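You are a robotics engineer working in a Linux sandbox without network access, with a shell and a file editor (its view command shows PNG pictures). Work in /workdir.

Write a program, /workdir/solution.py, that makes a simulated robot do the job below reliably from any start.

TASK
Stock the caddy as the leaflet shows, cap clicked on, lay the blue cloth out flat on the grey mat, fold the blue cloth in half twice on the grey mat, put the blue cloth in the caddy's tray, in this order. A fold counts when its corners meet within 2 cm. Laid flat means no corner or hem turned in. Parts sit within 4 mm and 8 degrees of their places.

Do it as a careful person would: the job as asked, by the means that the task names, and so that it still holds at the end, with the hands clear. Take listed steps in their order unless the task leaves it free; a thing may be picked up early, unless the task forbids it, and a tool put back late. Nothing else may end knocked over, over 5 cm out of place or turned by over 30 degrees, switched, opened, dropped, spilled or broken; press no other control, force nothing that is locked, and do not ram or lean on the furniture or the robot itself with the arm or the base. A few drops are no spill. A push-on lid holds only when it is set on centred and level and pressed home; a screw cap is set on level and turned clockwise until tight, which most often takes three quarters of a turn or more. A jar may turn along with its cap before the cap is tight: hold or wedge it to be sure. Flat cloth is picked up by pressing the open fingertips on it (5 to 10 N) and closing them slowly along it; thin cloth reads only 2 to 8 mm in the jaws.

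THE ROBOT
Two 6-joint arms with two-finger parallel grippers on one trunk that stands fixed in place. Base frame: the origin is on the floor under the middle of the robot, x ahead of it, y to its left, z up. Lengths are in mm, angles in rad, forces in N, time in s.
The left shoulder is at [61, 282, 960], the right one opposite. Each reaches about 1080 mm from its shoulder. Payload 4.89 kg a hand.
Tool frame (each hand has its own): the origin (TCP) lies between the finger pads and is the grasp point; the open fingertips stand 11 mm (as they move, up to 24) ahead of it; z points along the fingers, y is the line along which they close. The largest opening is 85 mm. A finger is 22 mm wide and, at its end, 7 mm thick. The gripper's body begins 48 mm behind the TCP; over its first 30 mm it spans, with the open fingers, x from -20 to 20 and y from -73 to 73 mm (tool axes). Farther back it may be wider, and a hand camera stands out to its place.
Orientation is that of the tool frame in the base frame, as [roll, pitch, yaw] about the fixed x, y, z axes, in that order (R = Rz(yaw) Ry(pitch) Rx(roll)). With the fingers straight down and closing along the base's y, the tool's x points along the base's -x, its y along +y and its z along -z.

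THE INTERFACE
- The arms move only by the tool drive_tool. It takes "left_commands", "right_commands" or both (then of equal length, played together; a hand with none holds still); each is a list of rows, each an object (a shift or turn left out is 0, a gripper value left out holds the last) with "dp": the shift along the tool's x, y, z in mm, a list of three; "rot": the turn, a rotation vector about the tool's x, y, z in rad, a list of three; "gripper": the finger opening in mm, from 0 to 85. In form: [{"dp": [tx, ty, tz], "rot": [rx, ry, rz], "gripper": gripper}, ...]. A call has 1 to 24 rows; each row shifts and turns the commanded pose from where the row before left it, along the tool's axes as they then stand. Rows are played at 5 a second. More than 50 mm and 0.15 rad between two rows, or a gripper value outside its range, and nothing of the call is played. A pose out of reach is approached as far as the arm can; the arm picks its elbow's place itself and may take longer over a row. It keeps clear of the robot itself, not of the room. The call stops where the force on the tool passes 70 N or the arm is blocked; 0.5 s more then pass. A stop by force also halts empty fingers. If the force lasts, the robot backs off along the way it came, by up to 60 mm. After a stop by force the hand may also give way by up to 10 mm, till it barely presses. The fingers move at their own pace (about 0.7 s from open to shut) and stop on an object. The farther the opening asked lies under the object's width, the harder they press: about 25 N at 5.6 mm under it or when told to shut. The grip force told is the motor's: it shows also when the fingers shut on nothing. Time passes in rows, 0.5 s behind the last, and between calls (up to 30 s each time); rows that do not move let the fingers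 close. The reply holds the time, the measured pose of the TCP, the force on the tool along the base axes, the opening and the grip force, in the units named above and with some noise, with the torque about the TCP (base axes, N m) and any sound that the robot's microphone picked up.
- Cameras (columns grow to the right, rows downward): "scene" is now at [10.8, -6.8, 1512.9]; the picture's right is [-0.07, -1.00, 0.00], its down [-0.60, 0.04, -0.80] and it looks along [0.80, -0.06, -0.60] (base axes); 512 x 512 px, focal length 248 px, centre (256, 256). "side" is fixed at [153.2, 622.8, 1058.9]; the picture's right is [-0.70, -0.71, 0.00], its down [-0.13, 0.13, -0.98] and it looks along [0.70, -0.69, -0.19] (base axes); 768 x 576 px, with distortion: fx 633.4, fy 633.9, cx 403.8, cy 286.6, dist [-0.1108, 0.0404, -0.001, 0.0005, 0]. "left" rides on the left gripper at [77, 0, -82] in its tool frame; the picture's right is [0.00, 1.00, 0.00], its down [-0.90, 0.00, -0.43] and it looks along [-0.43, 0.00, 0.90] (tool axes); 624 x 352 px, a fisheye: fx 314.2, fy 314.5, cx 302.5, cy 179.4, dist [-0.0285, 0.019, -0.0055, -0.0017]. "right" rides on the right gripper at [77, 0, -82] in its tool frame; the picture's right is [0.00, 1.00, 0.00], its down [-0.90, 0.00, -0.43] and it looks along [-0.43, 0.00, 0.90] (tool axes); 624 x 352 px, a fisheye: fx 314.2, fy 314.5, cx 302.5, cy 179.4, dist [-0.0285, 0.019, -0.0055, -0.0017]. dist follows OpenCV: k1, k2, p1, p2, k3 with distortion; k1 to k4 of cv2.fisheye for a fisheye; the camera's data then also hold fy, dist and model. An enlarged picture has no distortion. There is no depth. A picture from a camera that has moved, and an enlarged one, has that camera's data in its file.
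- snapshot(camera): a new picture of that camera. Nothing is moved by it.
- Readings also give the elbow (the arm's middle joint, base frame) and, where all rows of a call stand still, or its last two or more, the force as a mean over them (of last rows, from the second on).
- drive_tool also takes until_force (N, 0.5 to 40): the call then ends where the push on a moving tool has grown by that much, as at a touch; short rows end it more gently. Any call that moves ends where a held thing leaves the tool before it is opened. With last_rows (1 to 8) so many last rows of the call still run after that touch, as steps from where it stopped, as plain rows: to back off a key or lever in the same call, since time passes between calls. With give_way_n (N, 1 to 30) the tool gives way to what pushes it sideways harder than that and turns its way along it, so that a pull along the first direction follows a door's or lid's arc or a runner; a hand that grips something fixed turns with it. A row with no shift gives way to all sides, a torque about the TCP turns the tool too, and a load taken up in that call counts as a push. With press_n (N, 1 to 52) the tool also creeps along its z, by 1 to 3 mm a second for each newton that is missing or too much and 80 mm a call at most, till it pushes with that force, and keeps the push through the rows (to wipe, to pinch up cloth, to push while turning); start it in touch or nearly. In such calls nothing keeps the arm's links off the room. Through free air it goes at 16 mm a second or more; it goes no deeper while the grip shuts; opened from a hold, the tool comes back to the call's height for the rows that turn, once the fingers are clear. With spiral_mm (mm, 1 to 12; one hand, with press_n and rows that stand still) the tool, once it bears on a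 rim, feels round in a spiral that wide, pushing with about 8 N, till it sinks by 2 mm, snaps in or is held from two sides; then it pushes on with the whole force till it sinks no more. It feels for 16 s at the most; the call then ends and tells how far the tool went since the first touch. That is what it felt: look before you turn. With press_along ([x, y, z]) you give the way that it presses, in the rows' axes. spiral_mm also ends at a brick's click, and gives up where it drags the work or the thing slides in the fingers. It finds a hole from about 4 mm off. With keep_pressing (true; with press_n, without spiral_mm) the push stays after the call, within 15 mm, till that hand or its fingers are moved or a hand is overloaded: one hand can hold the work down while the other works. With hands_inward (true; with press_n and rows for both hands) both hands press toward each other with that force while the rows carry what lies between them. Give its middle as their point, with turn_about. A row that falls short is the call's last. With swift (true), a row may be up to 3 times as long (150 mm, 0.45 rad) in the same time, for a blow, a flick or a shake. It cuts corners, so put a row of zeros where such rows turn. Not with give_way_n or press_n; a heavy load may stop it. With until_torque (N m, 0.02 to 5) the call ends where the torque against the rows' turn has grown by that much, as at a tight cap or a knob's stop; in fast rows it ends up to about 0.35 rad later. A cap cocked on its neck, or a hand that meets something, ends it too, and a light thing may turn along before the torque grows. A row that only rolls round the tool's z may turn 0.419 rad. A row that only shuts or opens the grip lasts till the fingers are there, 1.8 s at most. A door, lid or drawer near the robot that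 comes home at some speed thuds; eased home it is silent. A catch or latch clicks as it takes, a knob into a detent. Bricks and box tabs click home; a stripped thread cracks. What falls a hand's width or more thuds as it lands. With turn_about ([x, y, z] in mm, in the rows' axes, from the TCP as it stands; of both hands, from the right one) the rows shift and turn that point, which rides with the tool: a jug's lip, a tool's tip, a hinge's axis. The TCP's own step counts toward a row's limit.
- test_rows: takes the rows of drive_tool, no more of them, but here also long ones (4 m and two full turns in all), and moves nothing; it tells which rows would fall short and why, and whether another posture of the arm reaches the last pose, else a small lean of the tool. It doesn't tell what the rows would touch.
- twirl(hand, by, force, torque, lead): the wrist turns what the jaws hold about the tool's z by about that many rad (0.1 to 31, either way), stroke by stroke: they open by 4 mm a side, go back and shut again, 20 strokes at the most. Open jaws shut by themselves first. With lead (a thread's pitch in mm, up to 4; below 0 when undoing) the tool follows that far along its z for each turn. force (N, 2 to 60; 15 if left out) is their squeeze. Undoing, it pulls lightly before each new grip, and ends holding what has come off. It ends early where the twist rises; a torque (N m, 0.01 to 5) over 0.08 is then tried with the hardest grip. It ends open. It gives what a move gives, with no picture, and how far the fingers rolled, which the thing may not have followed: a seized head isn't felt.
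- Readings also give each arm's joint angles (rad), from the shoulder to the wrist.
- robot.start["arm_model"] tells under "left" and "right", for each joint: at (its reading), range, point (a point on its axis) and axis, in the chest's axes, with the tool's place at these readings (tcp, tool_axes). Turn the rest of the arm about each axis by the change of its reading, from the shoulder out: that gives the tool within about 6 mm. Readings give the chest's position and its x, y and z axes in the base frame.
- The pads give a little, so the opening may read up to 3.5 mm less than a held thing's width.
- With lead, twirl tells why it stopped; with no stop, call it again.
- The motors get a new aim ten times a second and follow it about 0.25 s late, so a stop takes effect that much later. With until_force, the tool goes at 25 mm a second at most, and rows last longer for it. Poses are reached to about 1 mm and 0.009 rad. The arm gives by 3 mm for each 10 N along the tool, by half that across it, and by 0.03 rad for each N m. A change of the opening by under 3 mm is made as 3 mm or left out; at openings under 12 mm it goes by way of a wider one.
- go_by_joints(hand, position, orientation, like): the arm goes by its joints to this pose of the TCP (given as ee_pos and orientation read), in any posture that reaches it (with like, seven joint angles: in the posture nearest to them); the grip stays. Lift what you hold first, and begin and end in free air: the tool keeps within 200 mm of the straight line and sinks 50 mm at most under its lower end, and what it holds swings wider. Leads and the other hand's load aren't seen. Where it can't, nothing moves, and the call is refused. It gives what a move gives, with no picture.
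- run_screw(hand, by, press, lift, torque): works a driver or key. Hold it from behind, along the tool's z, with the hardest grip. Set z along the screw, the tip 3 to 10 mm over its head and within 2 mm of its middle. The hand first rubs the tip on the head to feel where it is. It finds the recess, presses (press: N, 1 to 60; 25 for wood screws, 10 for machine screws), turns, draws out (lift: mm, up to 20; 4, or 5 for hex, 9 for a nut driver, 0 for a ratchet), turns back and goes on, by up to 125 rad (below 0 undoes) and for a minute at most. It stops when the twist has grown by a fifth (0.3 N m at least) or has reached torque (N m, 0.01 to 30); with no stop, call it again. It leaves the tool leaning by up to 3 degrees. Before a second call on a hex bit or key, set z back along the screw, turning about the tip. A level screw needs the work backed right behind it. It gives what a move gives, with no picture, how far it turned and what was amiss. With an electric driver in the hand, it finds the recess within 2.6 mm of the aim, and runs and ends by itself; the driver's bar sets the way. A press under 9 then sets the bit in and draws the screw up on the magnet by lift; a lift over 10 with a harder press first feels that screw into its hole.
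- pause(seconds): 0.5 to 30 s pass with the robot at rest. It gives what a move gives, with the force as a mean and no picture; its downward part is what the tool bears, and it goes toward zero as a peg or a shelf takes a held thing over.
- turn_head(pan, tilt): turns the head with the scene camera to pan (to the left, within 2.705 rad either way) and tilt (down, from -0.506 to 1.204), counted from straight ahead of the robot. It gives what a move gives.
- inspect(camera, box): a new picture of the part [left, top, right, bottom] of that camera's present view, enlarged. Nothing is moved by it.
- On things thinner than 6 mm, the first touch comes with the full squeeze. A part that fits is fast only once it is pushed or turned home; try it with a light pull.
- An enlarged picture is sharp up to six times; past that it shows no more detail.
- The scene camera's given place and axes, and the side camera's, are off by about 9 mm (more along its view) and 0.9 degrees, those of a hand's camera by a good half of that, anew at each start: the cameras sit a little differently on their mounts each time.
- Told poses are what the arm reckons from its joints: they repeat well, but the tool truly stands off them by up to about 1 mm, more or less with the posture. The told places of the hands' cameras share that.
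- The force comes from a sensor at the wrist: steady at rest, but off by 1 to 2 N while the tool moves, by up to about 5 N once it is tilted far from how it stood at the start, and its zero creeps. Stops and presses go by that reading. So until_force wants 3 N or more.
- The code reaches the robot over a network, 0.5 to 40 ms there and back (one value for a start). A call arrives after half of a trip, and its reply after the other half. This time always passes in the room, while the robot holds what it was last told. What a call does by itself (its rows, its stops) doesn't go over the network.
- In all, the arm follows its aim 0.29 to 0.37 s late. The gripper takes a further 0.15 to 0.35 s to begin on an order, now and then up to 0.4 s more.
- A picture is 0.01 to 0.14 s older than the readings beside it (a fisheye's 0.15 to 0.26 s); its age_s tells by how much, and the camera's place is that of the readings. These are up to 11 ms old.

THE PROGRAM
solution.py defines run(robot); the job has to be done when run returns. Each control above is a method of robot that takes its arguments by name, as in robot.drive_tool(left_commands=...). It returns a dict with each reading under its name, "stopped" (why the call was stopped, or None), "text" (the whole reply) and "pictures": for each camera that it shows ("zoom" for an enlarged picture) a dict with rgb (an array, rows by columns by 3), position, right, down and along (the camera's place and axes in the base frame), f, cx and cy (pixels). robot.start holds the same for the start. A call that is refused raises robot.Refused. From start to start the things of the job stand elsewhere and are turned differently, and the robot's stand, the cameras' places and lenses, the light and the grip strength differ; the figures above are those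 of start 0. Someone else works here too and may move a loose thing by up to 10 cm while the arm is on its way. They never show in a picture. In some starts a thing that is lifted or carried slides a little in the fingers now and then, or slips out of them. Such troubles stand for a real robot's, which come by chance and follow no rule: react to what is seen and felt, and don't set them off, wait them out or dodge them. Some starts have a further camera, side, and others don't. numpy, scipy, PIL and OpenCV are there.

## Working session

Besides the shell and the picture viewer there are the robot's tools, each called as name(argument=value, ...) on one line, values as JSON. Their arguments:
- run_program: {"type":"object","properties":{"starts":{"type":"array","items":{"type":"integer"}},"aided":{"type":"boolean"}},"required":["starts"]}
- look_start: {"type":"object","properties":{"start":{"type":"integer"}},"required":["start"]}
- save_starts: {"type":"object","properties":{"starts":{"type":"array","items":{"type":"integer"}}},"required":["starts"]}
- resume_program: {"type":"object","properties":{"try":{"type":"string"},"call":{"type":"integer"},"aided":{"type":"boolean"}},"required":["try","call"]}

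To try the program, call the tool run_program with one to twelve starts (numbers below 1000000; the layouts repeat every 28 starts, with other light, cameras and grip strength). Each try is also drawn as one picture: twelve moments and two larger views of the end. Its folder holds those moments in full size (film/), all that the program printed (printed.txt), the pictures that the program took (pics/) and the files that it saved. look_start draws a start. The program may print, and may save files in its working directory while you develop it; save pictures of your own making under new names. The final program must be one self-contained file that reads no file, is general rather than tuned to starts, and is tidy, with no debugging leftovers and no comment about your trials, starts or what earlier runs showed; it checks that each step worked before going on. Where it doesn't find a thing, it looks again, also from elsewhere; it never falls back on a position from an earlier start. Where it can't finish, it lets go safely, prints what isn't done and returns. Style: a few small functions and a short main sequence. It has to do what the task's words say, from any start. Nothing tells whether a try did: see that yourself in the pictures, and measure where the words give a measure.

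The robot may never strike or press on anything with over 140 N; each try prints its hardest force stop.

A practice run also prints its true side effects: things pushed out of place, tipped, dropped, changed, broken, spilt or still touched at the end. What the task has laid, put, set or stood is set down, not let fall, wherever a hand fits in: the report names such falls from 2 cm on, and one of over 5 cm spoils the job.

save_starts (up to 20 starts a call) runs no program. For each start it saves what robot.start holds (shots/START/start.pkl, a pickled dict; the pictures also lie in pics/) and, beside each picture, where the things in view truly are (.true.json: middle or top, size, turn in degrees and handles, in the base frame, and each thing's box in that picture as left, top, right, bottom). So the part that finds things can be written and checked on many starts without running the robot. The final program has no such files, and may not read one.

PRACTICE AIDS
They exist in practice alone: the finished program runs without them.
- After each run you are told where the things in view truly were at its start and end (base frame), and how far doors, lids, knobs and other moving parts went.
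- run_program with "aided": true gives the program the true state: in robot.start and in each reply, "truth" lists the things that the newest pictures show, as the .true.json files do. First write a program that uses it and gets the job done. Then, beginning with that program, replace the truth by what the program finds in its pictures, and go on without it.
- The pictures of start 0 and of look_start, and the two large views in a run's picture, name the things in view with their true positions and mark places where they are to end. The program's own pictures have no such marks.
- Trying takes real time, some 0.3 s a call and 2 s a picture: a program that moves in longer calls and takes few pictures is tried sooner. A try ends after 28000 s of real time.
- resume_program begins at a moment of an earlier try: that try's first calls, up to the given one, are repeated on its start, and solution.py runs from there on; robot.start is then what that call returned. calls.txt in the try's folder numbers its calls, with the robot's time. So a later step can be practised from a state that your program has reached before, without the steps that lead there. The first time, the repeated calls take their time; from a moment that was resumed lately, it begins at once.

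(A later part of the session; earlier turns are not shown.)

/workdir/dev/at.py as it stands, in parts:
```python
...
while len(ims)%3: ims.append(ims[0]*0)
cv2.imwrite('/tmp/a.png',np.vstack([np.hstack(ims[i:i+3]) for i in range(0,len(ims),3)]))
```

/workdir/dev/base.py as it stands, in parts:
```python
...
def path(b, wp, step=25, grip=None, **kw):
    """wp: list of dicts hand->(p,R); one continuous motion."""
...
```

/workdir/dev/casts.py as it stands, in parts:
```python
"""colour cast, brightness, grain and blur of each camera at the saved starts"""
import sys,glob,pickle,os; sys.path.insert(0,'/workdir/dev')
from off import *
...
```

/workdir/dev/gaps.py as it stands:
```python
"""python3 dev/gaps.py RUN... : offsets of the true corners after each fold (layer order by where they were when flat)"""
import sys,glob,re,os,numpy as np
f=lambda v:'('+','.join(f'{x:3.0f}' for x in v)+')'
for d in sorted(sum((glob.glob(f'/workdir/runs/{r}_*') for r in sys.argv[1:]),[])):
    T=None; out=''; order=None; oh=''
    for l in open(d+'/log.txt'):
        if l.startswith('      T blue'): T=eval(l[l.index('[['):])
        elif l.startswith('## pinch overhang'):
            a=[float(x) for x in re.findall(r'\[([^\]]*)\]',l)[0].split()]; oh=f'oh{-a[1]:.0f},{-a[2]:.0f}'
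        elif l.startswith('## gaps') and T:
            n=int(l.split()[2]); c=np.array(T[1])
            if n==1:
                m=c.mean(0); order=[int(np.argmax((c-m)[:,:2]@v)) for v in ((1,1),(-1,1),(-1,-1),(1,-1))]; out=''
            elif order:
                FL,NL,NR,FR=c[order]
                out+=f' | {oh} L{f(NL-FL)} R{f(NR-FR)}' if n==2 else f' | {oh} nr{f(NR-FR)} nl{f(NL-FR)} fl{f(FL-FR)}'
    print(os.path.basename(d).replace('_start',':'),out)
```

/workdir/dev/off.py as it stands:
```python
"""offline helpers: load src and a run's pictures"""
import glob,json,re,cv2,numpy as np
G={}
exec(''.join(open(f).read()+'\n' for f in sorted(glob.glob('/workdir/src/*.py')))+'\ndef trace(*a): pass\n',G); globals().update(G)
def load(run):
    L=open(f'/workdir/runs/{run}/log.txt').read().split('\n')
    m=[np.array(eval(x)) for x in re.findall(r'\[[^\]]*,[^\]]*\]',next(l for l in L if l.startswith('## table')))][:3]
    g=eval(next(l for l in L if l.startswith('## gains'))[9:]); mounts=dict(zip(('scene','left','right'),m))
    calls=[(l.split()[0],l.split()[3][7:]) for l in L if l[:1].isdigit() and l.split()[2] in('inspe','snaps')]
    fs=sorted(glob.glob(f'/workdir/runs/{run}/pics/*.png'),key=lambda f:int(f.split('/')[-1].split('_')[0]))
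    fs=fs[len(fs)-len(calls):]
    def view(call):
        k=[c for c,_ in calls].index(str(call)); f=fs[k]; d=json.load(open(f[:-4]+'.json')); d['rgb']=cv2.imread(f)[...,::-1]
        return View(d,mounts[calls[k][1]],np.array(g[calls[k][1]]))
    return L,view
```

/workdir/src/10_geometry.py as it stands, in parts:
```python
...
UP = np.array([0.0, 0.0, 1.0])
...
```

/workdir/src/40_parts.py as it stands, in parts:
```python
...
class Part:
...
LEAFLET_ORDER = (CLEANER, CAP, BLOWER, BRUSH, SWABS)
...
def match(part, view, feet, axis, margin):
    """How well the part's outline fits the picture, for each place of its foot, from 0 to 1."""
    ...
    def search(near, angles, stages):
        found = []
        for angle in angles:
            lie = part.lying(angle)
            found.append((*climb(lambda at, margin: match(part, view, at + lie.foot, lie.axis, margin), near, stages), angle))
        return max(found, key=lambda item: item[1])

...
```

run_program(starts=[121,276,282,231,230,234,266,298,296,248,237,285], aided=true)

```text
start 121: the program ran to its end; ended at 913 s after 471 calls; force stops 0; side effects: none; picture: runs/087_start121/film.png
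truly, at the start (base frame, mm): screen cleaner middle [833.0, 190.0, 786.0], turned -98.0 degrees; dust blower middle [927.0, 246.0, 796.0], turned -68.0 degrees; lens brush middle [978.0, 187.0, 787.0], turned -103.0 degrees; swab tube middle [858.0, 281.0, 781.0], turned -81.0 degrees; sprayer cap middle [899.0, 161.0, 753.0], turned -85.0 degrees; blue cloth middle [756.0, 256.0, 757.0], its own corners [[801.0, 354.0, 741.0], [755.0, 279.0, 741.0], [644.0, 172.0, 741.0], [820.0, 243.0, 741.0]], 21% lying open; grey mat top [825.0, -50.0, 740.0], turned -90.0 degrees; caddy's tray top [775.0, -372.0, 744.0], turned -90.0 degrees; screen care caddy middle [800.0, -372.0, 753.0], turned -90.0 degrees
truly, at the end (base frame, mm): screen cleaner middle [908.0, -290.0, 790.0], turned -98.0 degrees; dust blower middle [910.0, -353.0, 800.0], turned 16.0 degrees; lens brush middle [908.0, -409.0, 791.0], turned -103.0 degrees; swab tube middle [909.0, -459.0, 785.0], turned -80.0 degrees; sprayer cap middle [908.0, -290.0, 829.0], turned -84.0 degrees; blue cloth middle [773.0, -374.0, 748.0], its own corners [[844.0, -301.0, 749.0], [835.0, -300.0, 749.0], [844.0, -298.0, 747.0], [841.0, -306.0, 745.0]], 25% lying open; grey mat top [825.0, -50.0, 740.0], turned -90.0 degrees; caddy's tray top [775.0, -372.0, 744.0], turned -90.0 degrees; screen care caddy middle [800.0, -372.0, 753.0], turned -90.0 degrees

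start 276: the program ran to its end; ended at 959 s after 497 calls; force stops 0; side effects: none; picture: runs/087_start276/film.png
truly, at the start (base frame, mm): screen cleaner middle [972.0, 298.0, 786.0], turned -62.0 degrees; dust blower middle [905.0, 245.0, 796.0], turned -85.0 degrees; lens brush middle [935.0, 174.0, 787.0], turned -92.0 degrees; swab tube middle [859.0, 341.0, 781.0], turned -66.0 degrees; sprayer cap middle [835.0, 171.0, 753.0], turned -85.0 degrees; blue cloth middle [756.0, 256.0, 757.0], its own corners [[801.0, 354.0, 741.0], [755.0, 279.0, 741.0], [644.0, 172.0, 741.0], [820.0, 243.0, 741.0]], 21% lying open; grey mat top [825.0, -50.0, 740.0], turned -90.0 degrees; caddy's tray top [775.0, -372.0, 744.0], turned -90.0 degrees; screen care caddy middle [800.0, -372.0, 753.0], turned -90.0 degrees
truly, at the end (base frame, mm): screen cleaner middle [909.0, -291.0, 790.0], turned -62.0 degrees; dust blower middle [908.0, -352.0, 800.0], turned -86.0 degrees; lens brush middle [909.0, -409.0, 791.0], turned -92.0 degrees; swab tube middle [909.0, -459.0, 785.0], turned -66.0 degrees; sprayer cap middle [909.0, -291.0, 829.0], turned -85.0 degrees; blue cloth middle [773.0, -381.0, 748.0], its own corners [[846.0, -309.0, 750.0], [843.0, -308.0, 748.0], [844.0, -306.0, 747.0], [840.0, -314.0, 745.0]], 25% lying open; grey mat top [825.0, -50.0, 740.0], turned -90.0 degrees; caddy's tray top [775.0, -372.0, 744.0], turned -90.0 degrees; screen care caddy middle [800.0, -372.0, 753.0], turned -90.0 degrees

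start 282: the program ran to its end; ended at 865 s after 435 calls; force stops 0; side effects: none; picture: runs/087_start282/film.png
truly, at the start (base frame, mm): screen cleaner middle [837.0, 355.0, 786.0], turned -72.0 degrees; dust blower middle [867.0, 267.0, 796.0], turned -64.0 degrees; lens brush middle [825.0, 197.0, 787.0], turned -100.0 degrees; swab tube middle [951.0, 243.0, 781.0], turned -56.0 degrees; sprayer cap middle [921.0, 175.0, 753.0], turned -79.0 degrees; blue cloth middle [756.0, 256.0, 757.0], its own corners [[801.0, 354.0, 741.0], [755.0, 279.0, 741.0], [644.0, 172.0, 741.0], [820.0, 243.0, 741.0]], 21% lying open; grey mat top [825.0, -50.0, 740.0], turned -90.0 degrees; caddy's tray top [775.0, -372.0, 744.0], turned -90.0 degrees; screen care caddy middle [800.0, -372.0, 753.0], turned -90.0 degrees
truly, at the end (base frame, mm): screen cleaner middle [907.0, -289.0, 790.0], turned -72.0 degrees; dust blower middle [910.0, -352.0, 800.0], turned -77.0 degrees; lens brush middle [908.0, -408.0, 791.0], turned -101.0 degrees; swab tube middle [908.0, -459.0, 785.0], turned -56.0 degrees; sprayer cap middle [907.0, -289.0, 829.0], turned -78.0 degrees; blue cloth middle [772.0, -376.0, 748.0], its own corners [[843.0, -305.0, 745.0], [840.0, -305.0, 753.0], [839.0, -299.0, 749.0], [838.0, -300.0, 747.0]], 26% lying open; grey mat top [825.0, -50.0, 740.0], turned -90.0 degrees; caddy's tray top [775.0, -372.0, 744.0], turned -90.0 degrees; screen care caddy middle [800.0, -372.0, 753.0], turned -90.0 degrees

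start 231: the program ran to its end; ended at 863 s after 439 calls; force stops 0; side effects: none; picture: runs/087_start231/film.png
truly, at the start (base frame, mm): screen cleaner middle [868.0, 356.0, 786.0], turned -71.0 degrees; dust blower middle [886.0, 280.0, 796.0], turned -78.0 degrees; lens brush middle [824.0, 203.0, 787.0], turned -101.0 degrees; swab tube middle [1014.0, 339.0, 781.0], turned -62.0 degrees; sprayer cap middle [878.0, 191.0, 753.0], turned -72.0 degrees; blue cloth middle [756.0, 256.0, 757.0], its own corners [[801.0, 354.0, 741.0], [755.0, 279.0, 741.0], [644.0, 172.0, 741.0], [820.0, 243.0, 741.0]], 21% lying open; grey mat top [825.0, -50.0, 740.0], turned -90.0 degrees; caddy's tray top [775.0, -372.0, 744.0], turned -90.0 degrees; screen care caddy middle [800.0, -372.0, 753.0], turned -90.0 degrees
truly, at the end (base frame, mm): screen cleaner middle [909.0, -291.0, 790.0], turned -71.0 degrees; dust blower middle [909.0, -353.0, 800.0], turned -78.0 degrees; lens brush middle [909.0, -409.0, 791.0], turned -101.0 degrees; swab tube middle [909.0, -459.0, 785.0], turned -61.0 degrees; sprayer cap middle [909.0, -291.0, 829.0], turned -60.0 degrees; blue cloth middle [773.0, -377.0, 748.0], its own corners [[843.0, -309.0, 745.0], [843.0, -306.0, 752.0], [845.0, -303.0, 748.0], [837.0, -302.0, 746.0]], 26% lying open; grey mat top [825.0, -50.0, 740.0], turned -90.0 degrees; caddy's tray top [775.0, -372.0, 744.0], turned -90.0 degrees; screen care caddy middle [800.0, -372.0, 753.0], turned -90.0 degrees

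start 230: the program ran to its end; ended at 855 s after 435 calls; force stops 0; side effects: none; picture: runs/087_start230/film.png
truly, at the start (base frame, mm): screen cleaner middle [945.0, 303.0, 786.0], turned -123.0 degrees; dust blower middle [941.0, 228.0, 796.0], turned -82.0 degrees; lens brush middle [830.0, 167.0, 787.0], turned -58.0 degrees; swab tube middle [824.0, 351.0, 781.0], turned -59.0 degrees; sprayer cap middle [848.0, 224.0, 753.0], turned -79.0 degrees; blue cloth middle [756.0, 256.0, 757.0], its own corners [[801.0, 354.0, 741.0], [755.0, 279.0, 741.0], [644.0, 172.0, 741.0], [820.0, 243.0, 741.0]], 21% lying open; grey mat top [825.0, -50.0, 740.0], turned -90.0 degrees; caddy's tray top [775.0, -372.0, 744.0], turned -90.0 degrees; screen care caddy middle [800.0, -372.0, 753.0], turned -90.0 degrees
truly, at the end (base frame, mm): screen cleaner middle [908.0, -291.0, 790.0], turned -123.0 degrees; dust blower middle [909.0, -354.0, 800.0], turned -81.0 degrees; lens brush middle [908.0, -410.0, 791.0], turned -58.0 degrees; swab tube middle [907.0, -459.0, 785.0], turned -58.0 degrees; sprayer cap middle [908.0, -291.0, 829.0], turned -78.0 degrees; blue cloth middle [773.0, -384.0, 748.0], its own corners [[846.0, -315.0, 745.0], [842.0, -315.0, 756.0], [841.0, -309.0, 746.0], [839.0, -309.0, 745.0]], 26% lying open; grey mat top [825.0, -50.0, 740.0], turned -90.0 degrees; caddy's tray top [775.0, -373.0, 744.0], turned -90.0 degrees; screen care caddy middle [800.0, -373.0, 753.0], turned -90.0 degrees

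start 234: the program ran to its end; ended at 836 s after 435 calls; force stops 0; side effects: none; picture: runs/087_start234/film.png
truly, at the start (base frame, mm): screen cleaner middle [850.0, 239.0, 786.0], turned -103.0 degrees; dust blower middle [923.0, 257.0, 796.0], turned -53.0 degrees; lens brush middle [946.0, 166.0, 787.0], turned -95.0 degrees; swab tube middle [1038.0, 342.0, 781.0], turned -116.0 degrees; sprayer cap middle [884.0, 161.0, 753.0], turned -74.0 degrees; blue cloth middle [756.0, 256.0, 757.0], its own corners [[801.0, 354.0, 741.0], [755.0, 279.0, 741.0], [644.0, 172.0, 741.0], [820.0, 243.0, 741.0]], 21% lying open; grey mat top [825.0, -50.0, 740.0], turned -90.0 degrees; caddy's tray top [775.0, -372.0, 744.0], turned -90.0 degrees; screen care caddy middle [800.0, -372.0, 753.0], turned -90.0 degrees
truly, at the end (base frame, mm): screen cleaner middle [909.0, -289.0, 790.0], turned -102.0 degrees; dust blower middle [909.0, -352.0, 800.0], turned -53.0 degrees; lens brush middle [909.0, -410.0, 791.0], turned -96.0 degrees; swab tube middle [909.0, -459.0, 785.0], turned -116.0 degrees; sprayer cap middle [909.0, -289.0, 829.0], turned -75.0 degrees; blue cloth middle [775.0, -376.0, 748.0], its own corners [[848.0, -308.0, 745.0], [843.0, -307.0, 754.0], [842.0, -300.0, 747.0], [843.0, -303.0, 745.0]], 26% lying open; grey mat top [825.0, -50.0, 740.0], turned -90.0 degrees; caddy's tray top [775.0, -372.0, 744.0], turned -90.0 degrees; screen care caddy middle [800.0, -372.0, 753.0], turned -90.0 degrees

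start 266: the program ran to its end; ended at 942 s after 463 calls; force stops 0; side effects: none; picture: runs/087_start266/film.png
truly, at the start (base frame, mm): screen cleaner middle [869.0, 309.0, 786.0], turned -97.0 degrees; dust blower middle [936.0, 276.0, 796.0], turned -93.0 degrees; lens brush middle [999.0, 180.0, 787.0], turned -64.0 degrees; swab tube middle [906.0, 386.0, 781.0], turned -90.0 degrees; sprayer cap middle [836.0, 210.0, 753.0], turned -71.0 degrees; blue cloth middle [756.0, 256.0, 757.0], its own corners [[801.0, 354.0, 741.0], [755.0, 279.0, 741.0], [644.0, 172.0, 741.0], [820.0, 243.0, 741.0]], 21% lying open; grey mat top [825.0, -50.0, 740.0], turned -90.0 degrees; caddy's tray top [775.0, -372.0, 744.0], turned -90.0 degrees; screen care caddy middle [800.0, -372.0, 753.0], turned -90.0 degrees
truly, at the end (base frame, mm): screen cleaner middle [914.0, -328.0, 790.0], turned -105.0 degrees; dust blower middle [909.0, -392.0, 800.0], turned -102.0 degrees; lens brush middle [906.0, -449.0, 791.0], turned -68.0 degrees; swab tube middle [904.0, -497.0, 785.0], turned -93.0 degrees; sprayer cap middle [914.0, -328.0, 829.0], turned -75.0 degrees; blue cloth middle [772.0, -408.0, 748.0], its own corners [[848.0, -343.0, 745.0], [844.0, -342.0, 755.0], [843.0, -336.0, 746.0], [841.0, -336.0, 745.0]], 26% lying open; grey mat top [825.0, -50.0, 740.0], turned -90.0 degrees; caddy's tray top [775.0, -404.0, 744.0], turned -93.0 degrees; screen care caddy middle [800.0, -405.0, 753.0], turned -93.0 degrees

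start 298: the program ran to its end; ended at 864 s after 448 calls; force stops 0; side effects: none; picture: runs/087_start298/film.png
truly, at the start (base frame, mm): screen cleaner middle [859.0, 222.0, 786.0], turned -96.0 degrees; dust blower middle [921.0, 229.0, 796.0], turned -101.0 degrees; lens brush middle [947.0, 171.0, 787.0], turned -90.0 degrees; swab tube middle [908.0, 359.0, 781.0], turned -111.0 degrees; sprayer cap middle [907.0, 167.0, 753.0], turned -87.0 degrees; blue cloth middle [756.0, 256.0, 757.0], its own corners [[801.0, 354.0, 741.0], [755.0, 279.0, 741.0], [644.0, 172.0, 741.0], [820.0, 243.0, 741.0]], 21% lying open; grey mat top [825.0, -50.0, 740.0], turned -90.0 degrees; caddy's tray top [775.0, -372.0, 744.0], turned -90.0 degrees
truly, at the end (base frame, mm): screen cleaner middle [907.0, -288.0, 790.0], turned -96.0 degrees; dust blower middle [909.0, -352.0, 800.0], turned -101.0 degrees; lens brush middle [907.0, -407.0, 791.0], turned -107.0 degrees; swab tube middle [908.0, -457.0, 785.0], turned -111.0 degrees; sprayer cap middle [907.0, -288.0, 829.0], turned -86.0 degrees; blue cloth middle [777.0, -377.0, 748.0], its own corners [[849.0, -313.0, 745.0], [852.0, -305.0, 753.0], [847.0, -303.0, 745.0], [841.0, -306.0, 746.0]], 26% lying open; grey mat top [825.0, -50.0, 740.0], turned -90.0 degrees; caddy's tray top [774.0, -372.0, 744.0], turned -90.0 degrees; screen care caddy middle [799.0, -372.0, 753.0], turned -90.0 degrees

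start 296: the program ran to its end; ended at 856 s after 436 calls; force stops 0; side effects: none; picture: runs/087_start296/film.png
truly, at the start (base frame, mm): screen cleaner middle [837.0, 293.0, 786.0], turned -98.0 degrees; dust blower middle [898.0, 281.0, 796.0], turned -104.0 degrees; lens brush middle [944.0, 192.0, 787.0], turned -86.0 degrees; swab tube middle [871.0, 369.0, 781.0], turned -53.0 degrees; sprayer cap middle [862.0, 179.0, 753.0], turned -121.0 degrees; blue cloth middle [756.0, 256.0, 757.0], its own corners [[801.0, 354.0, 741.0], [755.0, 279.0, 741.0], [644.0, 172.0, 741.0], [820.0, 243.0, 741.0]], 21% lying open; grey mat top [825.0, -50.0, 740.0], turned -90.0 degrees; caddy's tray top [775.0, -372.0, 744.0], turned -90.0 degrees; screen care caddy middle [800.0, -372.0, 753.0], turned -90.0 degrees
truly, at the end (base frame, mm): screen cleaner middle [909.0, -291.0, 790.0], turned -98.0 degrees; dust blower middle [909.0, -354.0, 800.0], turned -105.0 degrees; lens brush middle [908.0, -408.0, 791.0], turned -86.0 degrees; swab tube middle [908.0, -459.0, 785.0], turned -52.0 degrees; sprayer cap middle [909.0, -291.0, 829.0], turned -121.0 degrees; blue cloth middle [773.0, -379.0, 748.0], its own corners [[845.0, -311.0, 745.0], [843.0, -309.0, 754.0], [843.0, -305.0, 749.0], [838.0, -305.0, 747.0]], 25% lying open; grey mat top [825.0, -50.0, 740.0], turned -90.0 degrees; caddy's tray top [775.0, -372.0, 744.0], turned -90.0 degrees; screen care caddy middle [800.0, -372.0, 753.0], turned -90.0 degrees

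start 248: the program ran to its end; ended at 839 s after 437 calls; force stops 0; side effects: none; picture: runs/087_start248/film.png
truly, at the start (base frame, mm): screen cleaner middle [972.0, 298.0, 786.0], turned -62.0 degrees; dust blower middle [905.0, 245.0, 796.0], turned -85.0 degrees; lens brush middle [935.0, 174.0, 787.0], turned -92.0 degrees; swab tube middle [859.0, 341.0, 781.0], turned -66.0 degrees; sprayer cap middle [835.0, 171.0, 753.0], turned -85.0 degrees; blue cloth middle [756.0, 256.0, 757.0], its own corners [[801.0, 354.0, 741.0], [755.0, 279.0, 741.0], [644.0, 172.0, 741.0], [820.0, 243.0, 741.0]], 21% lying open; grey mat top [825.0, -50.0, 740.0], turned -90.0 degrees; caddy's tray top [775.0, -372.0, 744.0], turned -90.0 degrees; screen care caddy middle [800.0, -372.0, 753.0], turned -90.0 degrees
truly, at the end (base frame, mm): screen cleaner middle [910.0, -291.0, 790.0], turned -61.0 degrees; dust blower middle [909.0, -353.0, 800.0], turned -85.0 degrees; lens brush middle [909.0, -409.0, 791.0], turned -91.0 degrees; swab tube middle [910.0, -459.0, 785.0], turned -66.0 degrees; sprayer cap middle [910.0, -291.0, 829.0], turned -84.0 degrees; blue cloth middle [778.0, -380.0, 748.0], its own corners [[850.0, -311.0, 745.0], [844.0, -308.0, 756.0], [846.0, -306.0, 746.0], [844.0, -306.0, 745.0]], 26% lying open; grey mat top [825.0, -50.0, 740.0], turned -90.0 degrees; caddy's tray top [775.0, -372.0, 744.0], turned -90.0 degrees; screen care caddy middle [800.0, -372.0, 753.0], turned -90.0 degrees

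start 237: the program ran to its end; ended at 836 s after 427 calls; force stops 0; side effects: none; picture: runs/087_start237/film.png
truly, at the start (base frame, mm): screen cleaner middle [916.0, 299.0, 786.0], turned -79.0 degrees; dust blower middle [863.0, 237.0, 796.0], turned -76.0 degrees; lens brush middle [950.0, 206.0, 787.0], turned -115.0 degrees; swab tube middle [980.0, 343.0, 781.0], turned -63.0 degrees; sprayer cap middle [819.0, 174.0, 753.0], turned -65.0 degrees; blue cloth middle [756.0, 256.0, 757.0], its own corners [[801.0, 354.0, 741.0], [755.0, 279.0, 741.0], [644.0, 172.0, 741.0], [820.0, 243.0, 741.0]], 21% lying open; grey mat top [825.0, -50.0, 740.0], turned -90.0 degrees; caddy's tray top [775.0, -372.0, 744.0], turned -90.0 degrees
truly, at the end (base frame, mm): screen cleaner middle [910.0, -289.0, 790.0], turned -78.0 degrees; dust blower middle [909.0, -353.0, 800.0], turned -76.0 degrees; lens brush middle [909.0, -409.0, 791.0], turned -115.0 degrees; swab tube middle [908.0, -459.0, 785.0], turned -62.0 degrees; sprayer cap middle [910.0, -289.0, 829.0], turned -64.0 degrees; blue cloth middle [774.0, -380.0, 748.0], its own corners [[847.0, -312.0, 745.0], [842.0, -308.0, 754.0], [844.0, -306.0, 750.0], [841.0, -305.0, 748.0]], 25% lying open; grey mat top [825.0, -50.0, 740.0], turned -90.0 degrees; caddy's tray top [775.0, -372.0, 744.0], turned -90.0 degrees; screen care caddy middle [800.0, -372.0, 753.0], turned -90.0 degrees

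start 285: the program ran to its end; ended at 874 s after 433 calls; force stops 0; side effects: none; picture: runs/087_start285/film.png
truly, at the start (base frame, mm): screen cleaner middle [871.0, 349.0, 786.0], turned -117.0 degrees; dust blower middle [857.0, 277.0, 796.0], turned -107.0 degrees; lens brush middle [900.0, 216.0, 787.0], turned -90.0 degrees; swab tube middle [1006.0, 361.0, 781.0], turned -85.0 degrees; sprayer cap middle [865.0, 166.0, 753.0], turned -99.0 degrees; blue cloth middle [756.0, 256.0, 757.0], its own corners [[801.0, 354.0, 741.0], [755.0, 279.0, 741.0], [644.0, 172.0, 741.0], [820.0, 243.0, 741.0]], 21% lying open; grey mat top [825.0, -50.0, 740.0], turned -90.0 degrees; caddy's tray top [775.0, -372.0, 744.0], turned -90.0 degrees; screen care caddy middle [800.0, -372.0, 753.0], turned -90.0 degrees
truly, at the end (base frame, mm): screen cleaner middle [913.0, -295.0, 790.0], turned -118.0 degrees; dust blower middle [912.0, -359.0, 800.0], turned -108.0 degrees; lens brush middle [910.0, -414.0, 791.0], turned -91.0 degrees; swab tube middle [908.0, -465.0, 785.0], turned -85.0 degrees; sprayer cap middle [913.0, -295.0, 829.0], turned -100.0 degrees; blue cloth middle [776.0, -388.0, 748.0], its own corners [[850.0, -321.0, 745.0], [844.0, -320.0, 755.0], [844.0, -314.0, 746.0], [846.0, -316.0, 745.0]], 26% lying open; grey mat top [825.0, -50.0, 740.0], turned -90.0 degrees; caddy's tray top [777.0, -375.0, 744.0], turned -91.0 degrees; screen care caddy middle [802.0, -376.0, 753.0], turned -91.0 degrees
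```

```bash
cd /workdir; python3 dev/gaps.py 081; python3 dev/sum.py 081; cat dev/sum.py
```

```text
"""python3 dev/sum.py RUN : per start, the checks from above beside the truth"""
import sys,glob,re,os,itertools,numpy as np
for d in sorted(glob.glob(f'/workdir/runs/{sys.argv[1]}_*')):
    T=None; out=[]; states=0; slips=0; tilt={}
    for l in open(d+'/log.txt'):
        if l.startswith('      T blue'): T=eval(l[l.index('[['):])
        elif l.startswith('      T ') and 'caddy' not in l and 'mat' not in l:
            t=eval(l[l.index('[['):]); tilt[l.split()[1]]=t[1] if len(t)>1 else None
        elif 'left the tool' in l: slips+=1
        elif l.startswith('## state'): states+=1
        elif l.startswith('## gaps'):
            n=int(l.split()[2]); a=[np.array([float(x) for x in s.split()]) for s in re.findall(r'\[([^\]]*)\]',l)]
            want=np.array([295/(2 if n==4 else 1),295/min(n,2)]*2); dev=max(.7*abs(a[0]-want).max(),a[1].max()); s=f'{n}:{dev:.0f}'
            if T:
                c=np.array(T[1]); g=sorted(np.linalg.norm(p-q) for p,q in itertools.combinations(c,2))
                s+=f'/{T[2]}' if n==1 else f'/{g[1] if n==2 else g[-1]:.0f}'
            out.append(s)
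    print(os.path.basename(d)[9:],'rounds',states,'slips',slips,*out,'tilt',[v for k,v in tilt.items() if k!='leaflet'])
```

```bash
cd /workdir; python3 dev/gaps.py 087; python3 dev/sum.py 087; for s in 266 285; do echo == $s; grep -n -B6 -A2 "T screen care caddy" runs/087_start$s/log.txt | cut -c1-230 | tail -50; done
```

```text
087:121  | oh25,23 L(  4,  2,  7) R(  1,  2,  5) | oh19,17 nr( -3,  0,  2) nl( 10,  2,  0) fl(  5, -1,  6) | oh12,22 nr( -9,  1,  0) nl(  0,  3, -2) fl( -3, -5, -4)
087:230  | oh26,23 L( -2, -2,  2) R( -4,  1, 13) | oh18,24 nr( -1,  3,  8) nl(  6,  1, 11) fl(  6,  4, 13) | oh14,24 nr( -1,  6,-10) nl( -3,  6,-11) fl(  4,  0,-11)
087:231  | oh23,24 L( -1, -5,  2) R(  4, -3,  6) | oh19,31 nr(  3,  3,  1) nl(  6, -1,  3) fl(  5,  0,  6) | oh12,23 nr(  2,  3, -4) nl( -6,  4, -6) fl(  0, -3, -7)
087:234  | oh24,23 L( -2, -3,  2) R(  0, -3,  9) | oh22,24 nr(  3,  1,  5) nl(  6,  3,  8) fl(  6,  6, 10) | oh13,24 nr( -1,  7, -7) nl(  0,  4, -9) fl(  5, -1, -9)
087:237  | oh26,25 L( -3, -4,  5) R(  3, -2,  3) | oh23,23 nr(  2,  2,  2) nl(  6,  1,  2) fl(  6,  4,  7) | oh14,27 nr(  2,  2, -4) nl( -1,  3, -6) fl(  5, -4, -9)
087:248  | oh27,24 L( -3, -3,  2) R( -5,  1, 13) | oh23,30 nr( -1,  1, 10) nl(  2,  0, 13) fl(  0,  5, 14) | oh13,27 nr(  2,  2,-10) nl(  0,  2,-11) fl(  6, -3,-11)
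087:266  | oh26,24 L( -4, -2,  2) R(  1, -3,  9) | oh17,22 nr(  2,  3,  4) nl(  9,  0,  6) fl( 10,  4,  7) | oh12,20 nr( -1,  6, -9) nl( -3,  6,-10) fl(  4, -1,-10)
087:276  | oh25,25 L(  4,  3,  3) R(  2,  1,  4) | oh21,23 nr( -2,  0,  1) nl(  8, -1,  1) fl(  3, -5,  7) | oh21,28 nr( -3,  1, -2) nl( -2,  3, -3) fl( -6, -5, -5)
087:282  | oh27,24 L( -3, -4,  5) R(  3, -3,  5) | oh21,26 nr(  3,  3,  1) nl(  6,  1,  2) fl( 10,  2,  5) | oh14,20 nr( -1,  6, -4) nl( -2,  5, -6) fl(  3,  0, -8)
087:285  | oh24,25 L( -2, -3,  2) R(  2, -2,  9) | oh21,22 nr(  1,  4,  4) nl(  8,  3,  7) fl(  7,  7,  9) | oh11,23 nr(  0,  6, -9) nl(  2,  4,-10) fl(  6, -1,-10)
087:296  | oh26,26 L( -3, -1,  3) R(  0, -2,  5) | oh22,24 nr(  2,  1,  1) nl(  5,  0,  3) fl(  5,  3,  6) | oh17,27 nr(  0,  4, -5) nl( -5,  4, -7) fl(  2, -2, -9)
087:298  | oh28,32 L( -5, -1,  3) R(-10,  1, 14) | oh23,25 nr(  0, -1,  9) nl(  0, -6,  8) fl( -2, -1, 10) | oh15,26 nr( -5,  2, -8) nl(-11, -1, -7) fl( -3, -8, -8)
121 rounds 3 slips 1 1:4/0.99 2:6/8 4:5/13 4:4/9 tilt [0, 0, 0, 0, 0]
230 rounds 2 slips 0 1:4/0.99 2:5/14 4:4/15 4:6/13 tilt [0, 0, 0, 0, 0]
231 rounds 2 slips 0 1:5/0.98 2:5/8 4:5/8 4:5/9 tilt [0, 0, 0, 0, 0]
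234 rounds 2 slips 0 1:5/0.99 2:5/9 4:4/13 4:6/10 tilt [0, 0, 0, 0, 0]
237 rounds 2 slips 0 1:4/0.99 2:4/7 4:4/10 4:5/11 tilt [0, 0, 0, 0, 0]
248 rounds 2 slips 0 1:4/1.0 2:4/14 4:5/15 4:5/13 tilt [0, 0, 0, 0, 0]
266 rounds 2 slips 0 1:3/0.99 2:4/10 4:4/13 4:5/12 tilt [0, 0, 0, 0, 0]
276 rounds 4 slips 0 1:4/1.0 2:5/6 4:5/10 4:4/9 tilt [0, 0, 0, 0, 0]
282 rounds 2 slips 0 1:4/1.0 2:4/7 4:3/11 4:5/9 tilt [0, 0, 0, 0, 0]
285 rounds 2 slips 0 1:4/0.98 2:5/9 4:5/13 4:5/12 tilt [0, 0, 0, 0, 0]
296 rounds 2 slips 0 1:4/1.0 2:4/5 4:4/8 4:5/9 tilt [0, 0, 0, 0, 0]
298 rounds 2 slips 0 1:4/0.98 2:5/17 4:3/10 4:9/13 tilt [0, 0, 0, 0, 0]
== 266
102-72 135.1 drive right=3 r[782.8, -30.1, 890.0] F[-0.1, -0.1, -0.2] w47.9 g0.1
103-73 140.3 drive right=22 until_force=8 r[782.6, -30.0, 795.2] F[-0.1, 0.0, -0.2] w47.9 g0.2
104-74 141.8 drive right=2 r[782.6, -30.0, 795.3] F[0.0, -0.2, 0.3] w29.7 g24.4
105-      T screen cleaner [[782.0, -30.0, 787.0], 0]
106-75 146.4 drive right=19 r[839.3, -289.5, 836.1] F[0.1, 1.0, -1.0] w29.7 g24.9
107-      T screen cleaner [[839.0, -283.0, 806.0], 2]
108:      T screen care caddy [[801.0, -403.0, 753.0], 0]
109-76 147.7 drive right=3 r[839.3, -289.3, 836.6] F[-0.2, 0.6, -1.0] w29.7 g24.9
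110-      T screen cleaner [[839.0, -283.0, 807.0], 2]
--
120-      T screen cleaner [[909.0, -283.0, 817.0], 2]
121-82 157.1 drive right=13 until_force=8 r[909.2, -289.2, 816.5] F[-0.1, 0.5, 0.9] w29.7 g24.3 !! stopped in row 9 (right hand): the force on the tool changed by as much as was asked; the commanded pose now l |  {'stopped in row 
122-      T screen cleaner [[909.0, -283.0, 787.0], 1]
123-## gap 17.200
124-83 174.4 drive right=2 press_n=9 spiral_mm=5 r[904.0, -286.2, 816.3] F[-0.1, -2.5, 7.6] w29.7 g24.9 !!  |  {'the right tool went since the first touch': [-5.1, 2.9, -0.3]}
125-      T screen cleaner [[904.0, -281.0, 786.0], 0]
126:      T screen care caddy [[800.0, -406.0, 753.0], 0]
127-## gap after spiral 17.000
128-84 179.2 drive right=20 r[785.9, -28.6, 816.3] F[0.7, -1.4, 4.5] w29.7 g24.9
--
175-111 227.9 drive right=3 r[914.3, -328.8, 847.0] F[-0.3, 0.0, -1.0] w29.7 g25.6
176-      T screen cleaner [[915.0, -329.0, 835.0], 0]
177-112 229.4 drive right=4 r[914.3, -328.8, 846.8] F[-0.3, -0.2, -0.9] w29.7 g24.6
178-      T screen cleaner [[914.0, -329.0, 835.0], 0]
179-113 232.4 drive right=13 until_force=8 r[914.3, -328.9, 802.4] F[0.2, 0.1, 1.2] w29.7 g24.7 !! stopped in row 12 (right hand): the force on the tool changed by as much as was asked; the commanded pose now  |  {'stopped in row 
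180-      T screen cleaner [[914.0, -329.0, 791.0], 0]
181:      T screen care caddy [[800.0, -405.0, 753.0], 0]
182-## gap 3.700
183-114 233.7 drive right=2 r[914.3, -328.9, 802.5] F[-0.2, 0.2, -0.1] w43.6 g0.1
== 285
390-256 510.1 drive right=2 press_n=9 spiral_mm=5 r[907.6, -465.2, 816.2] F[4.1, -0.2, 7.6] w20.4 g43.5 !!  |  {'the right tool went since the first touch': [-2.6, -5.3, 0.0]}
391-      T screen cleaner [[913.0, -295.0, 790.0], 0]
392-      T dust blower [[912.0, -359.0, 800.0], 0]
393-      T lens brush [[910.0, -414.0, 791.0], 0]
394-      T swab tube [[908.0, -465.0, 785.0], 0]
395-      T sprayer cap [[913.0, -295.0, 829.0], 0]
396:      T screen care caddy [[802.0, -376.0, 753.0], 0]
397-## gap after spiral -0.198
398-257 512.0 drive right=2 r[907.6, -465.1, 816.3] F[0.8, 0.0, 0.3] w34.0 g0.0
```

```bash
cd /workdir; sed -n 78,135p runs/087_start266/log.txt | cut -c1-200; echo; sed -n 355,398p runs/087_start285/log.txt | cut -c1-200
```

```text
56 108.5 drive left=1 l[784.8, -29.3, 819.3] F[0.0, -0.2, -0.7] w30.0 g24.4
57 109.8 drive left=3 l[784.7, -30.2, 817.2] F[0.2, 0.2, -0.4] w30.0 g24.7
      T screen cleaner [[783.0, -30.0, 808.0], 1]
58 111.4 drive left=4 l[784.7, -30.2, 817.2] F[-0.2, 0.1, -0.7] w30.0 g25.1
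      T screen cleaner [[783.0, -30.0, 808.0], 0]
59 113.3 drive left=8 until_force=4 l[784.0, -30.2, 795.7] F[0.1, -0.4, 1.4] w30.0 g25.0 !! stopped in row 7 (left hand): the force on the tool changed by as much as was asked; the commanded pose now 
      T screen cleaner [[783.0, -30.0, 787.0], 0]
## stand True [-0.71 -0.21  0.  ]
60 114.9 drive left=2 l[784.0, -30.1, 795.7] F[0.1, 0.1, 0.4] w47.5 g0.0
      T screen cleaner [[783.0, -30.0, 786.0], 0]
61 117.4 drive left=9 l[784.5, -30.1, 890.6] F[-0.4, -0.4, -0.4] w47.5 g0.1
62 118.7 drive left=3 l[784.5, -30.1, 890.5] F[-0.3, -0.3, -0.3] w47.5 g0.1
63 122.3 drive left=14 l[599.6, 479.2, 1100.4] F[-0.1, -0.5, -0.4] w47.5 g0.1
64 126.2 drive right=16 r[908.6, -293.2, 904.3] F[0.0, -0.1, -0.2] w70.0 g0.2
65 127.5 drive right=3 r[909.2, -293.1, 905.9] F[-0.3, -0.2, -0.4] w70.0 g0.1
66 None inspe camera=right box=[222, 90, 367, 245]
## socket screen cleaner [ 775.47 -371.05  740.37] 0.913
67 130.6 drive right=11 r[784.9, -29.6, 889.5] F[0.1, -0.5, -0.5] w47.9 g0.1
68 131.9 drive right=3 r[784.9, -30.3, 890.6] F[0.1, -0.2, -0.6] w47.9 g0.0
69 None snaps camera=right
70 None inspe camera=right box=[196, 56, 412, 246]
## spot screen cleaner ([782.25 -30.23 740.37], [0. 0. 1.]) 0.684
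## grasp right screen cleaner [782.25 -30.23 795.37] 1.571 [-0.  0. -1.]
71 133.8 drive right=4 r[781.8, -30.1, 890.1] F[0.0, -0.5, -0.2] w47.9 g0.1
72 135.1 drive right=3 r[782.8, -30.1, 890.0] F[-0.1, -0.1, -0.2] w47.9 g0.1
73 140.3 drive right=22 until_force=8 r[782.6, -30.0, 795.2] F[-0.1, 0.0, -0.2] w47.9 g0.2
74 141.8 drive right=2 r[782.6, -30.0, 795.3] F[0.0, -0.2, 0.3] w29.7 g24.4
      T screen cleaner [[782.0, -30.0, 787.0], 0]
75 146.4 drive right=19 r[839.3, -289.5, 836.1] F[0.1, 1.0, -1.0] w29.7 g24.9
      T screen cleaner [[839.0, -283.0, 806.0], 2]
      T screen care caddy [[801.0, -403.0, 753.0], 0]
76 147.7 drive right=3 r[839.3, -289.3, 836.6] F[-0.2, 0.6, -1.0] w29.7 g24.9
      T screen cleaner [[839.0, -283.0, 807.0], 2]
77 None snaps camera=right
## follow ([ 777.47 -400.55  740.37], -0.038) 0.529 0.244
78 150.6 drive right=8 r[908.0, -289.4, 847.7] F[-0.6, 0.1, -0.9] w29.7 g24.8
      T screen cleaner [[908.0, -283.0, 818.0], 2]
79 151.9 drive right=3 r[909.1, -289.5, 846.7] F[-0.2, 0.1, -1.1] w29.7 g24.5
      T screen cleaner [[909.0, -284.0, 817.0], 2]
80 153.5 drive right=4 r[909.0, -289.6, 846.5] F[-0.2, 0.4, -0.8] w29.7 g24.5
      T screen cleaner [[909.0, -284.0, 817.0], 1]
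81 154.8 drive right=3 r[909.2, -288.4, 847.2] F[-0.1, 0.1, -0.6] w29.7 g25.0
      T screen cleaner [[909.0, -283.0, 817.0], 2]
82 157.1 drive right=13 until_force=8 r[909.2, -289.2, 816.5] F[-0.1, 0.5, 0.9] w29.7 g24.3 !! stopped in row 9 (right hand): the force on the tool changed by as much as was asked; the commanded pose 
      T screen cleaner [[909.0, -283.0, 787.0], 1]
## gap 17.200
83 174.4 drive right=2 press_n=9 spiral_mm=5 r[904.0, -286.2, 816.3] F[-0.1, -2.5, 7.6] w29.7 g24.9 !!  |  {'the right tool went since the first touch': [-5.1, 2.9, -0.3]}
      T screen cleaner [[904.0, -281.0, 786.0], 0]
      T screen care caddy [[800.0, -406.0, 753.0], 0]
## gap after spiral 17.000
84 179.2 drive right=20 r[785.9, -28.6, 816.3] F[0.7, -1.4, 4.5] w29.7 g24.9
      T screen cleaner [[786.0, -23.0, 786.0], 0]
85 180.6 drive right=3 r[784.1, -28.7, 816.1] F[0.6, 0.6, 3.3] w29.7 g24.4
      T screen cleaner [[784.0, -23.0, 787.0], 0]
86 182.1 drive right=4 r[784.1, -29.6, 816.4] F[0.1, 1.0, 2.9] w29.7 g25.3
      T screen cleaner [[784.0, -24.0, 787.0], 0]
87 183.4 drive right=3 r[784.6, -29.8, 816.4] F[-1.0, 0.5, 3.4] w29.7 g24.6
88 184.5 drive right=8 until_force=4 r[784.5, -29.5, 816.2] F[0.4, 0.0, 0.1] w29.7 g25.0 !! stopped in row 3 (right hand): the force on the tool changed by as much as was asked; the commanded pose now

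237 None inspe camera=right box=[232, 100, 372, 253]
## socket swab tube [ 776.46 -374.37  740.4 ] 0.818
238 461.9 drive right=15 r[785.4, -29.7, 889.9] F[0.2, -0.1, 0.6] w37.9 g0.1
239 463.2 drive right=3 r[785.9, -30.0, 890.0] F[0.0, -0.1, 0.7] w37.9 g0.0
240 None snaps camera=right
241 None inspe camera=right box=[189, 73, 420, 263]
## spot swab tube ([785.74 -31.09 740.4 ], [0. 0. 1.]) 0.812
## grasp right swab tube [785.74 -31.09 812.4 ] 1.571 [-0.  0. -1.]
242 464.9 drive right=4 r[786.2, -30.9, 890.9] F[0.6, 0.1, 0.1] w37.9 g0.0
243 466.2 drive right=3 r[785.3, -31.8, 890.0] F[0.5, 0.0, 0.3] w37.9 g0.0
244 470.7 drive right=19 until_force=8 r[785.2, -31.6, 813.2] F[0.4, 0.3, 0.5] w37.9 g0.1
245 472.0 drive right=3 r[786.1, -31.6, 812.4] F[0.4, -0.5, 1.0] w37.9 g0.1
246 473.7 drive right=2 r[786.1, -31.6, 812.4] F[0.5, -0.4, 0.7] w20.4 g44.1
      T swab tube [[786.0, -31.0, 781.0], 0]
247 479.3 drive right=24 r[831.9, -401.2, 829.5] F[0.1, 0.0, 0.1] w20.4 g43.3
      T swab tube [[832.0, -401.0, 798.0], 0]
248 481.2 drive right=6 r[840.2, -460.0, 834.4] F[0.3, 0.2, 0.2] w20.4 g44.6
      T swab tube [[840.0, -459.0, 803.0], 0]
249 482.5 drive right=3 r[839.1, -459.9, 834.6] F[0.3, 0.2, 0.4] w20.4 g43.3
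      T swab tube [[839.0, -459.0, 803.0], 1]
250 None snaps camera=right
## follow ([ 775.46 -371.37  740.4 ], 0.012) 0.756 0.787
251 485.5 drive right=9 r[909.3, -458.7, 859.2] F[0.2, -0.2, 0.2] w20.4 g44.1
      T swab tube [[909.0, -458.0, 828.0], 0]
252 486.8 drive right=3 r[910.5, -459.6, 859.5] F[0.4, 0.0, 0.4] w20.4 g43.1
      T swab tube [[910.0, -459.0, 828.0], 0]
253 488.3 drive right=4 r[909.4, -458.8, 859.4] F[0.4, -0.2, 0.2] w20.4 g43.9
      T swab tube [[909.0, -458.0, 828.0], 0]
254 489.6 drive right=3 r[910.3, -459.8, 859.3] F[0.5, 0.3, 0.4] w20.4 g43.8
      T swab tube [[910.0, -459.0, 828.0], 0]
255 491.6 drive right=12 until_force=8 r[910.8, -459.7, 835.7] F[0.0, 0.6, 1.9] w20.4 g43.3 !! stopped in row 7 (right hand): the force on the tool changed by as much as was asked; the commanded pose 
      T screen cleaner [[911.0, -290.0, 790.0], 0]
      T swab tube [[910.0, -459.0, 804.0], 0]
      T sprayer cap [[911.0, -290.0, 829.0], 0]
## gap 19.302
256 510.1 drive right=2 press_n=9 spiral_mm=5 r[907.6, -465.2, 816.2] F[4.1, -0.2, 7.6] w20.4 g43.5 !!  |  {'the right tool went since the first touch': [-2.6, -5.3, 0.0]}
      T screen cleaner [[913.0, -295.0, 790.0], 0]
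      T dust blower [[912.0, -359.0, 800.0], 0]
      T lens brush [[910.0, -414.0, 791.0], 0]
      T swab tube [[908.0, -465.0, 785.0], 0]
      T sprayer cap [[913.0, -295.0, 829.0], 0]
      T screen care caddy [[802.0, -376.0, 753.0], 0]
## gap after spiral -0.198
257 512.0 drive right=2 r[907.6, -465.1, 816.3] F[0.8, 0.0, 0.3] w34.0 g0.0
```

```bash
cd /workdir; cat > dev/slides.py <<'E'
"""slides of held parts in the fingers, and slips, from aided logs"""
import glob,re,sys,os,numpy as np
for d in sorted(glob.glob('/workdir/runs/*')):
    if not os.path.exists(d+'/log.txt') or int(d.split('/')[-1][:3])<int(sys.argv[1]): continue
    T={}; held=None; pend=None; base=None; L=open(d+'/log.txt').read().split('\n')
    recs=[]
    for l in L:
        if l.startswith('      T ') and not any(k in l for k in ('caddy','mat','cloth','leaflet')):
            T={**T,' '.join(l.split()[1:3]):eval(l[l.index('[['):])}
            if recs: recs[-1][1]=T
        elif l[:1].isdigit() or l.startswith('## '): recs.append([l,T])
    for l,T in recs:
        if l.startswith('## grasp'): held=' '.join(l.split()[3:5]); base=None; tl=None; continue
        m=re.search(r' [lr](\[[^\]]*\]) F\[[^\]]*\] w([\d.]+) g([\d.]+)',l)
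        if not m or held is None or held not in T: continue
        p=np.array(eval(m[1])); w=float(m[2]); g=float(m[3]); t=float(l.split()[1])
        if 'left the tool' in l:
            print(d[14:],'SLIP',held,'call',l.split()[0],f'after {t-t0:.0f}s tcp',p,'rise',round(p[2]-z0),'part',T[held]); held=None; continue
        if g>10 and w>5:
            dz=T[held][0][2]-p[2]
            if base is None: base=dz; t0=t; z0=p[2]
            elif abs(dz-base)>4: print(d[14:],'slide',held,'call',l.split()[0],f'after {t-t0:.0f}s',round(dz-base),'tcp',p,'rise',round(p[2]-z0),'part',T[held]); base=dz
        elif base is not None: held=None
E
python3 dev/slides.py 20 | cut -c1-200
```

```text
028_start1 SLIP dust blower call 144 after 3s tcp [798.7  42.8 813.5] rise 17 part [[733.0, 54.0, 764.0], 83]
028_start1 slide dust blower call 165 after 5s 8 tcp [786.9 -26.1 812.6] rise 41 part [[783.0, -33.0, 813.0], 7]
028_start22 slide screen cleaner call 55 after 5s -20 tcp [780.7 -28.8 815.9] rise 21 part [[784.0, -29.0, 788.0], 2]
028_start22 slide screen cleaner call 74 after 4s -4 tcp [ 836.6 -289.6  836.4] rise 41 part [[837.0, -290.0, 824.0], 0]
028_start5 SLIP sprayer cap call 101 after 47s tcp [823.   70.9 787.4] rise -7 part [[859.0, 101.0, 752.0], 88]
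028_start7 slide sprayer cap call 102 after 5s -20 tcp [785.3 -30.1 786.4] rise 20 part [[786.0, -30.0, 753.0], 1]
072_start5 slide sprayer cap call 23 after 8s -14 tcp [769.9 -23.4 793. ] rise 25 part [[782.0, -29.0, 764.0], 172]
072_start5 SLIP sprayer cap call 53 after 37s tcp [784.4 -31.4 783.2] rise 16 part [[789.0, -64.0, 752.0], 89]
072_start5 slide sprayer cap call 98 after 6s 5 tcp [770.8 -38.3 786. ] rise 19 part [[784.0, -30.0, 777.0], 1]
074_start5 slide sprayer cap call 13 after 7s 4 tcp [790.4 -42.9 785.6] rise 19 part [[783.0, -30.0, 776.0], 93]
074_start5 slide sprayer cap call 45 after 6s 4 tcp [790.8 -42.7 787.6] rise 21 part [[783.0, -29.0, 777.0], 1]
075_start101 slide dust blower call 178 after 5s 11 tcp [789.8 -35.8 810.9] rise 40 part [[786.0, -28.0, 815.0], 6]
075_start104 SLIP dust blower call 147 after 4s tcp [797.9  22.8 813.8] rise 18 part [[758.0, 23.0, 764.0], 85]
075_start104 slide dust blower call 168 after 4s 7 tcp [789.4 -27.  813.4] rise 44 part [[786.0, -32.0, 815.0], 7]
075_start107 SLIP sprayer cap call 100 after 4s tcp [783.7 -32.1 789.9] rise 22 part [[786.0, -20.0, 755.0], 14]
075_start107 slide sprayer cap call 120 after 5s 4 tcp [ 836.4 -291.1  805.4] rise 39 part [[836.0, -290.0, 796.0], 0]
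075_start111 slide screen cleaner call 77 after 5s -14 tcp [ 837.7 -290.8  838.3] rise 42 part [[838.0, -290.0, 816.0], 1]
080_start112 slide screen cleaner call 55 after 6s -11 tcp [812.5  84.1 817.5] rise 23 part [[810.0, 84.0, 799.0], 1]
080_start112 SLIP dust blower call 144 after 3s tcp [878.6 153.  820.9] rise 24 part [[859.0, 80.0, 764.0], 82]
080_start112 slide dust blower call 165 after 5s 6 tcp [788.3 -26.1 814.1] rise 44 part [[785.0, -32.0, 814.0], 5]
080_start116 slide screen cleaner call 77 after 4s -5 tcp [ 839.3 -290.8  837.4] rise 42 part [[839.0, -290.0, 823.0], 1]
080_start117 SLIP dust blower call 185 after 2s tcp [ 812.4 -197.3  813.2] rise 17 part [[728.0, -199.0, 764.0], 83]
080_start117 slide dust blower call 203 after 4s 6 tcp [783.6 -26.3 813.6] rise 44 part [[786.0, -32.0, 814.0], 6]
080_start117 slide swab tube call 289 after 6s -16 tcp [781.2 -32.  828.7] rise 17 part [[795.0, -32.0, 782.0], 2]
080_start120 slide screen cleaner call 55 after 6s -30 tcp [785.4 -29.2 824.8] rise 30 part [[785.0, -29.0, 787.0], 2]
080_start120 slide screen cleaner call 57 after 8s 5 tcp [783.3 -32.4 823.1] rise 28 part [[783.0, -32.0, 790.0], 1]
080_start120 SLIP dust blower call 137 after 46s tcp [782.9 -34.3 813.8] rise 47 part [[747.0, -76.0, 765.0], 77]
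080_start120 slide dust blower call 154 after 4s 7 tcp [783.7 -26.2 813. ] rise 43 part [[785.0, -32.0, 814.0], 6]
080_start120 slide lens brush call 233 after 5s 14 tcp [ 699.6 -102.5  811.2] rise 43 part [[705.0, -122.0, 805.0], 1]
087_start121 SLIP dust blower call 144 after 47s tcp [867.2 137.1 812.8] rise 46 part [[808.0, 179.0, 764.0], 81]
087_start121 slide dust blower call 165 after 4s 13 tcp [788.1 -24.8 812.1] rise 41 part [[784.0, -31.0, 818.0], 6]
087_start266 slide screen cleaner call 75 after 5s -22 tcp [ 839.3 -289.5  836.1] rise 41 part [[839.0, -283.0, 806.0], 2]
```

```bash
cd /workdir; cat > /tmp/t.py <<'E'
import sys,glob,json,os; sys.path.insert(0,'/workdir/dev')
from off import *
P={p.name:p for p in LEAFLET_ORDER}; res={}; ims=[]
half={'screen cleaner':46.5,'dust blower':56,'lens brush':47,'swab tube':41,'sprayer cap':13}
for d in sorted(glob.glob('/workdir/runs/087_*')+glob.glob('/workdir/runs/080_start11*')+glob.glob('/workdir/runs/075_start111')):
    run=os.path.basename(d); L,view=load(run); T={}; held=None
    for i,l in enumerate(L):
        if l.startswith('      T ') and not any(k in l for k in ('caddy','mat','cloth','leaflet')): T[' '.join(l.split()[1:3])]=eval(l[l.index('[['):])
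        if l.startswith('## grasp'): held=' '.join(l.split()[3:5])
        if l.startswith('## state'): break
        if l.startswith('## follow'):
            v=view(L[i-1].split()[0]); part=P[held]; foot=np.array(T[held][0])-UP*half[held]
            dz=np.arange(-30,30.1,1.0); s=match(part,v,foot+dz[:,None]*UP,UP,1.5)
            k=np.argmax(s); far=s[abs(dz-dz[k])>8].max()
            res.setdefault(held,[]).append(f'{dz[k]:.0f}:{s[k]:.2f}/{far:.2f}')
            if run[-3:] in('266','121'): ims.append(cv2.resize(np.uint8(v.rgb.clip(0,255))[...,::-1],None,fx=.64,fy=.64))
for k,v in res.items(): print(k,*v)
while len(ims)%4: ims.append(ims[0]*0)
cv2.imwrite('/tmp/a.png',np.vstack([np.hstack(ims[i:i+4]) for i in range(0,len(ims),4)]))
E
python3 /tmp/t.py
```

```text
Traceback (most recent call last):
  File "/tmp/t.py", line 12, in <module>
    v=view(L[i-1].split()[0]); part=P[held]; foot=np.array(T[held][0])-UP*half[held]
  File "/workdir/dev/off.py", line 13, in view
    k=[c for c,_ in calls].index(str(call)); f=fs[k]; d=json.load(open(f[:-4]+'.json')); d['rgb']=cv2.imread(f)[...,::-1]
ValueError: 'T' is not in list
```

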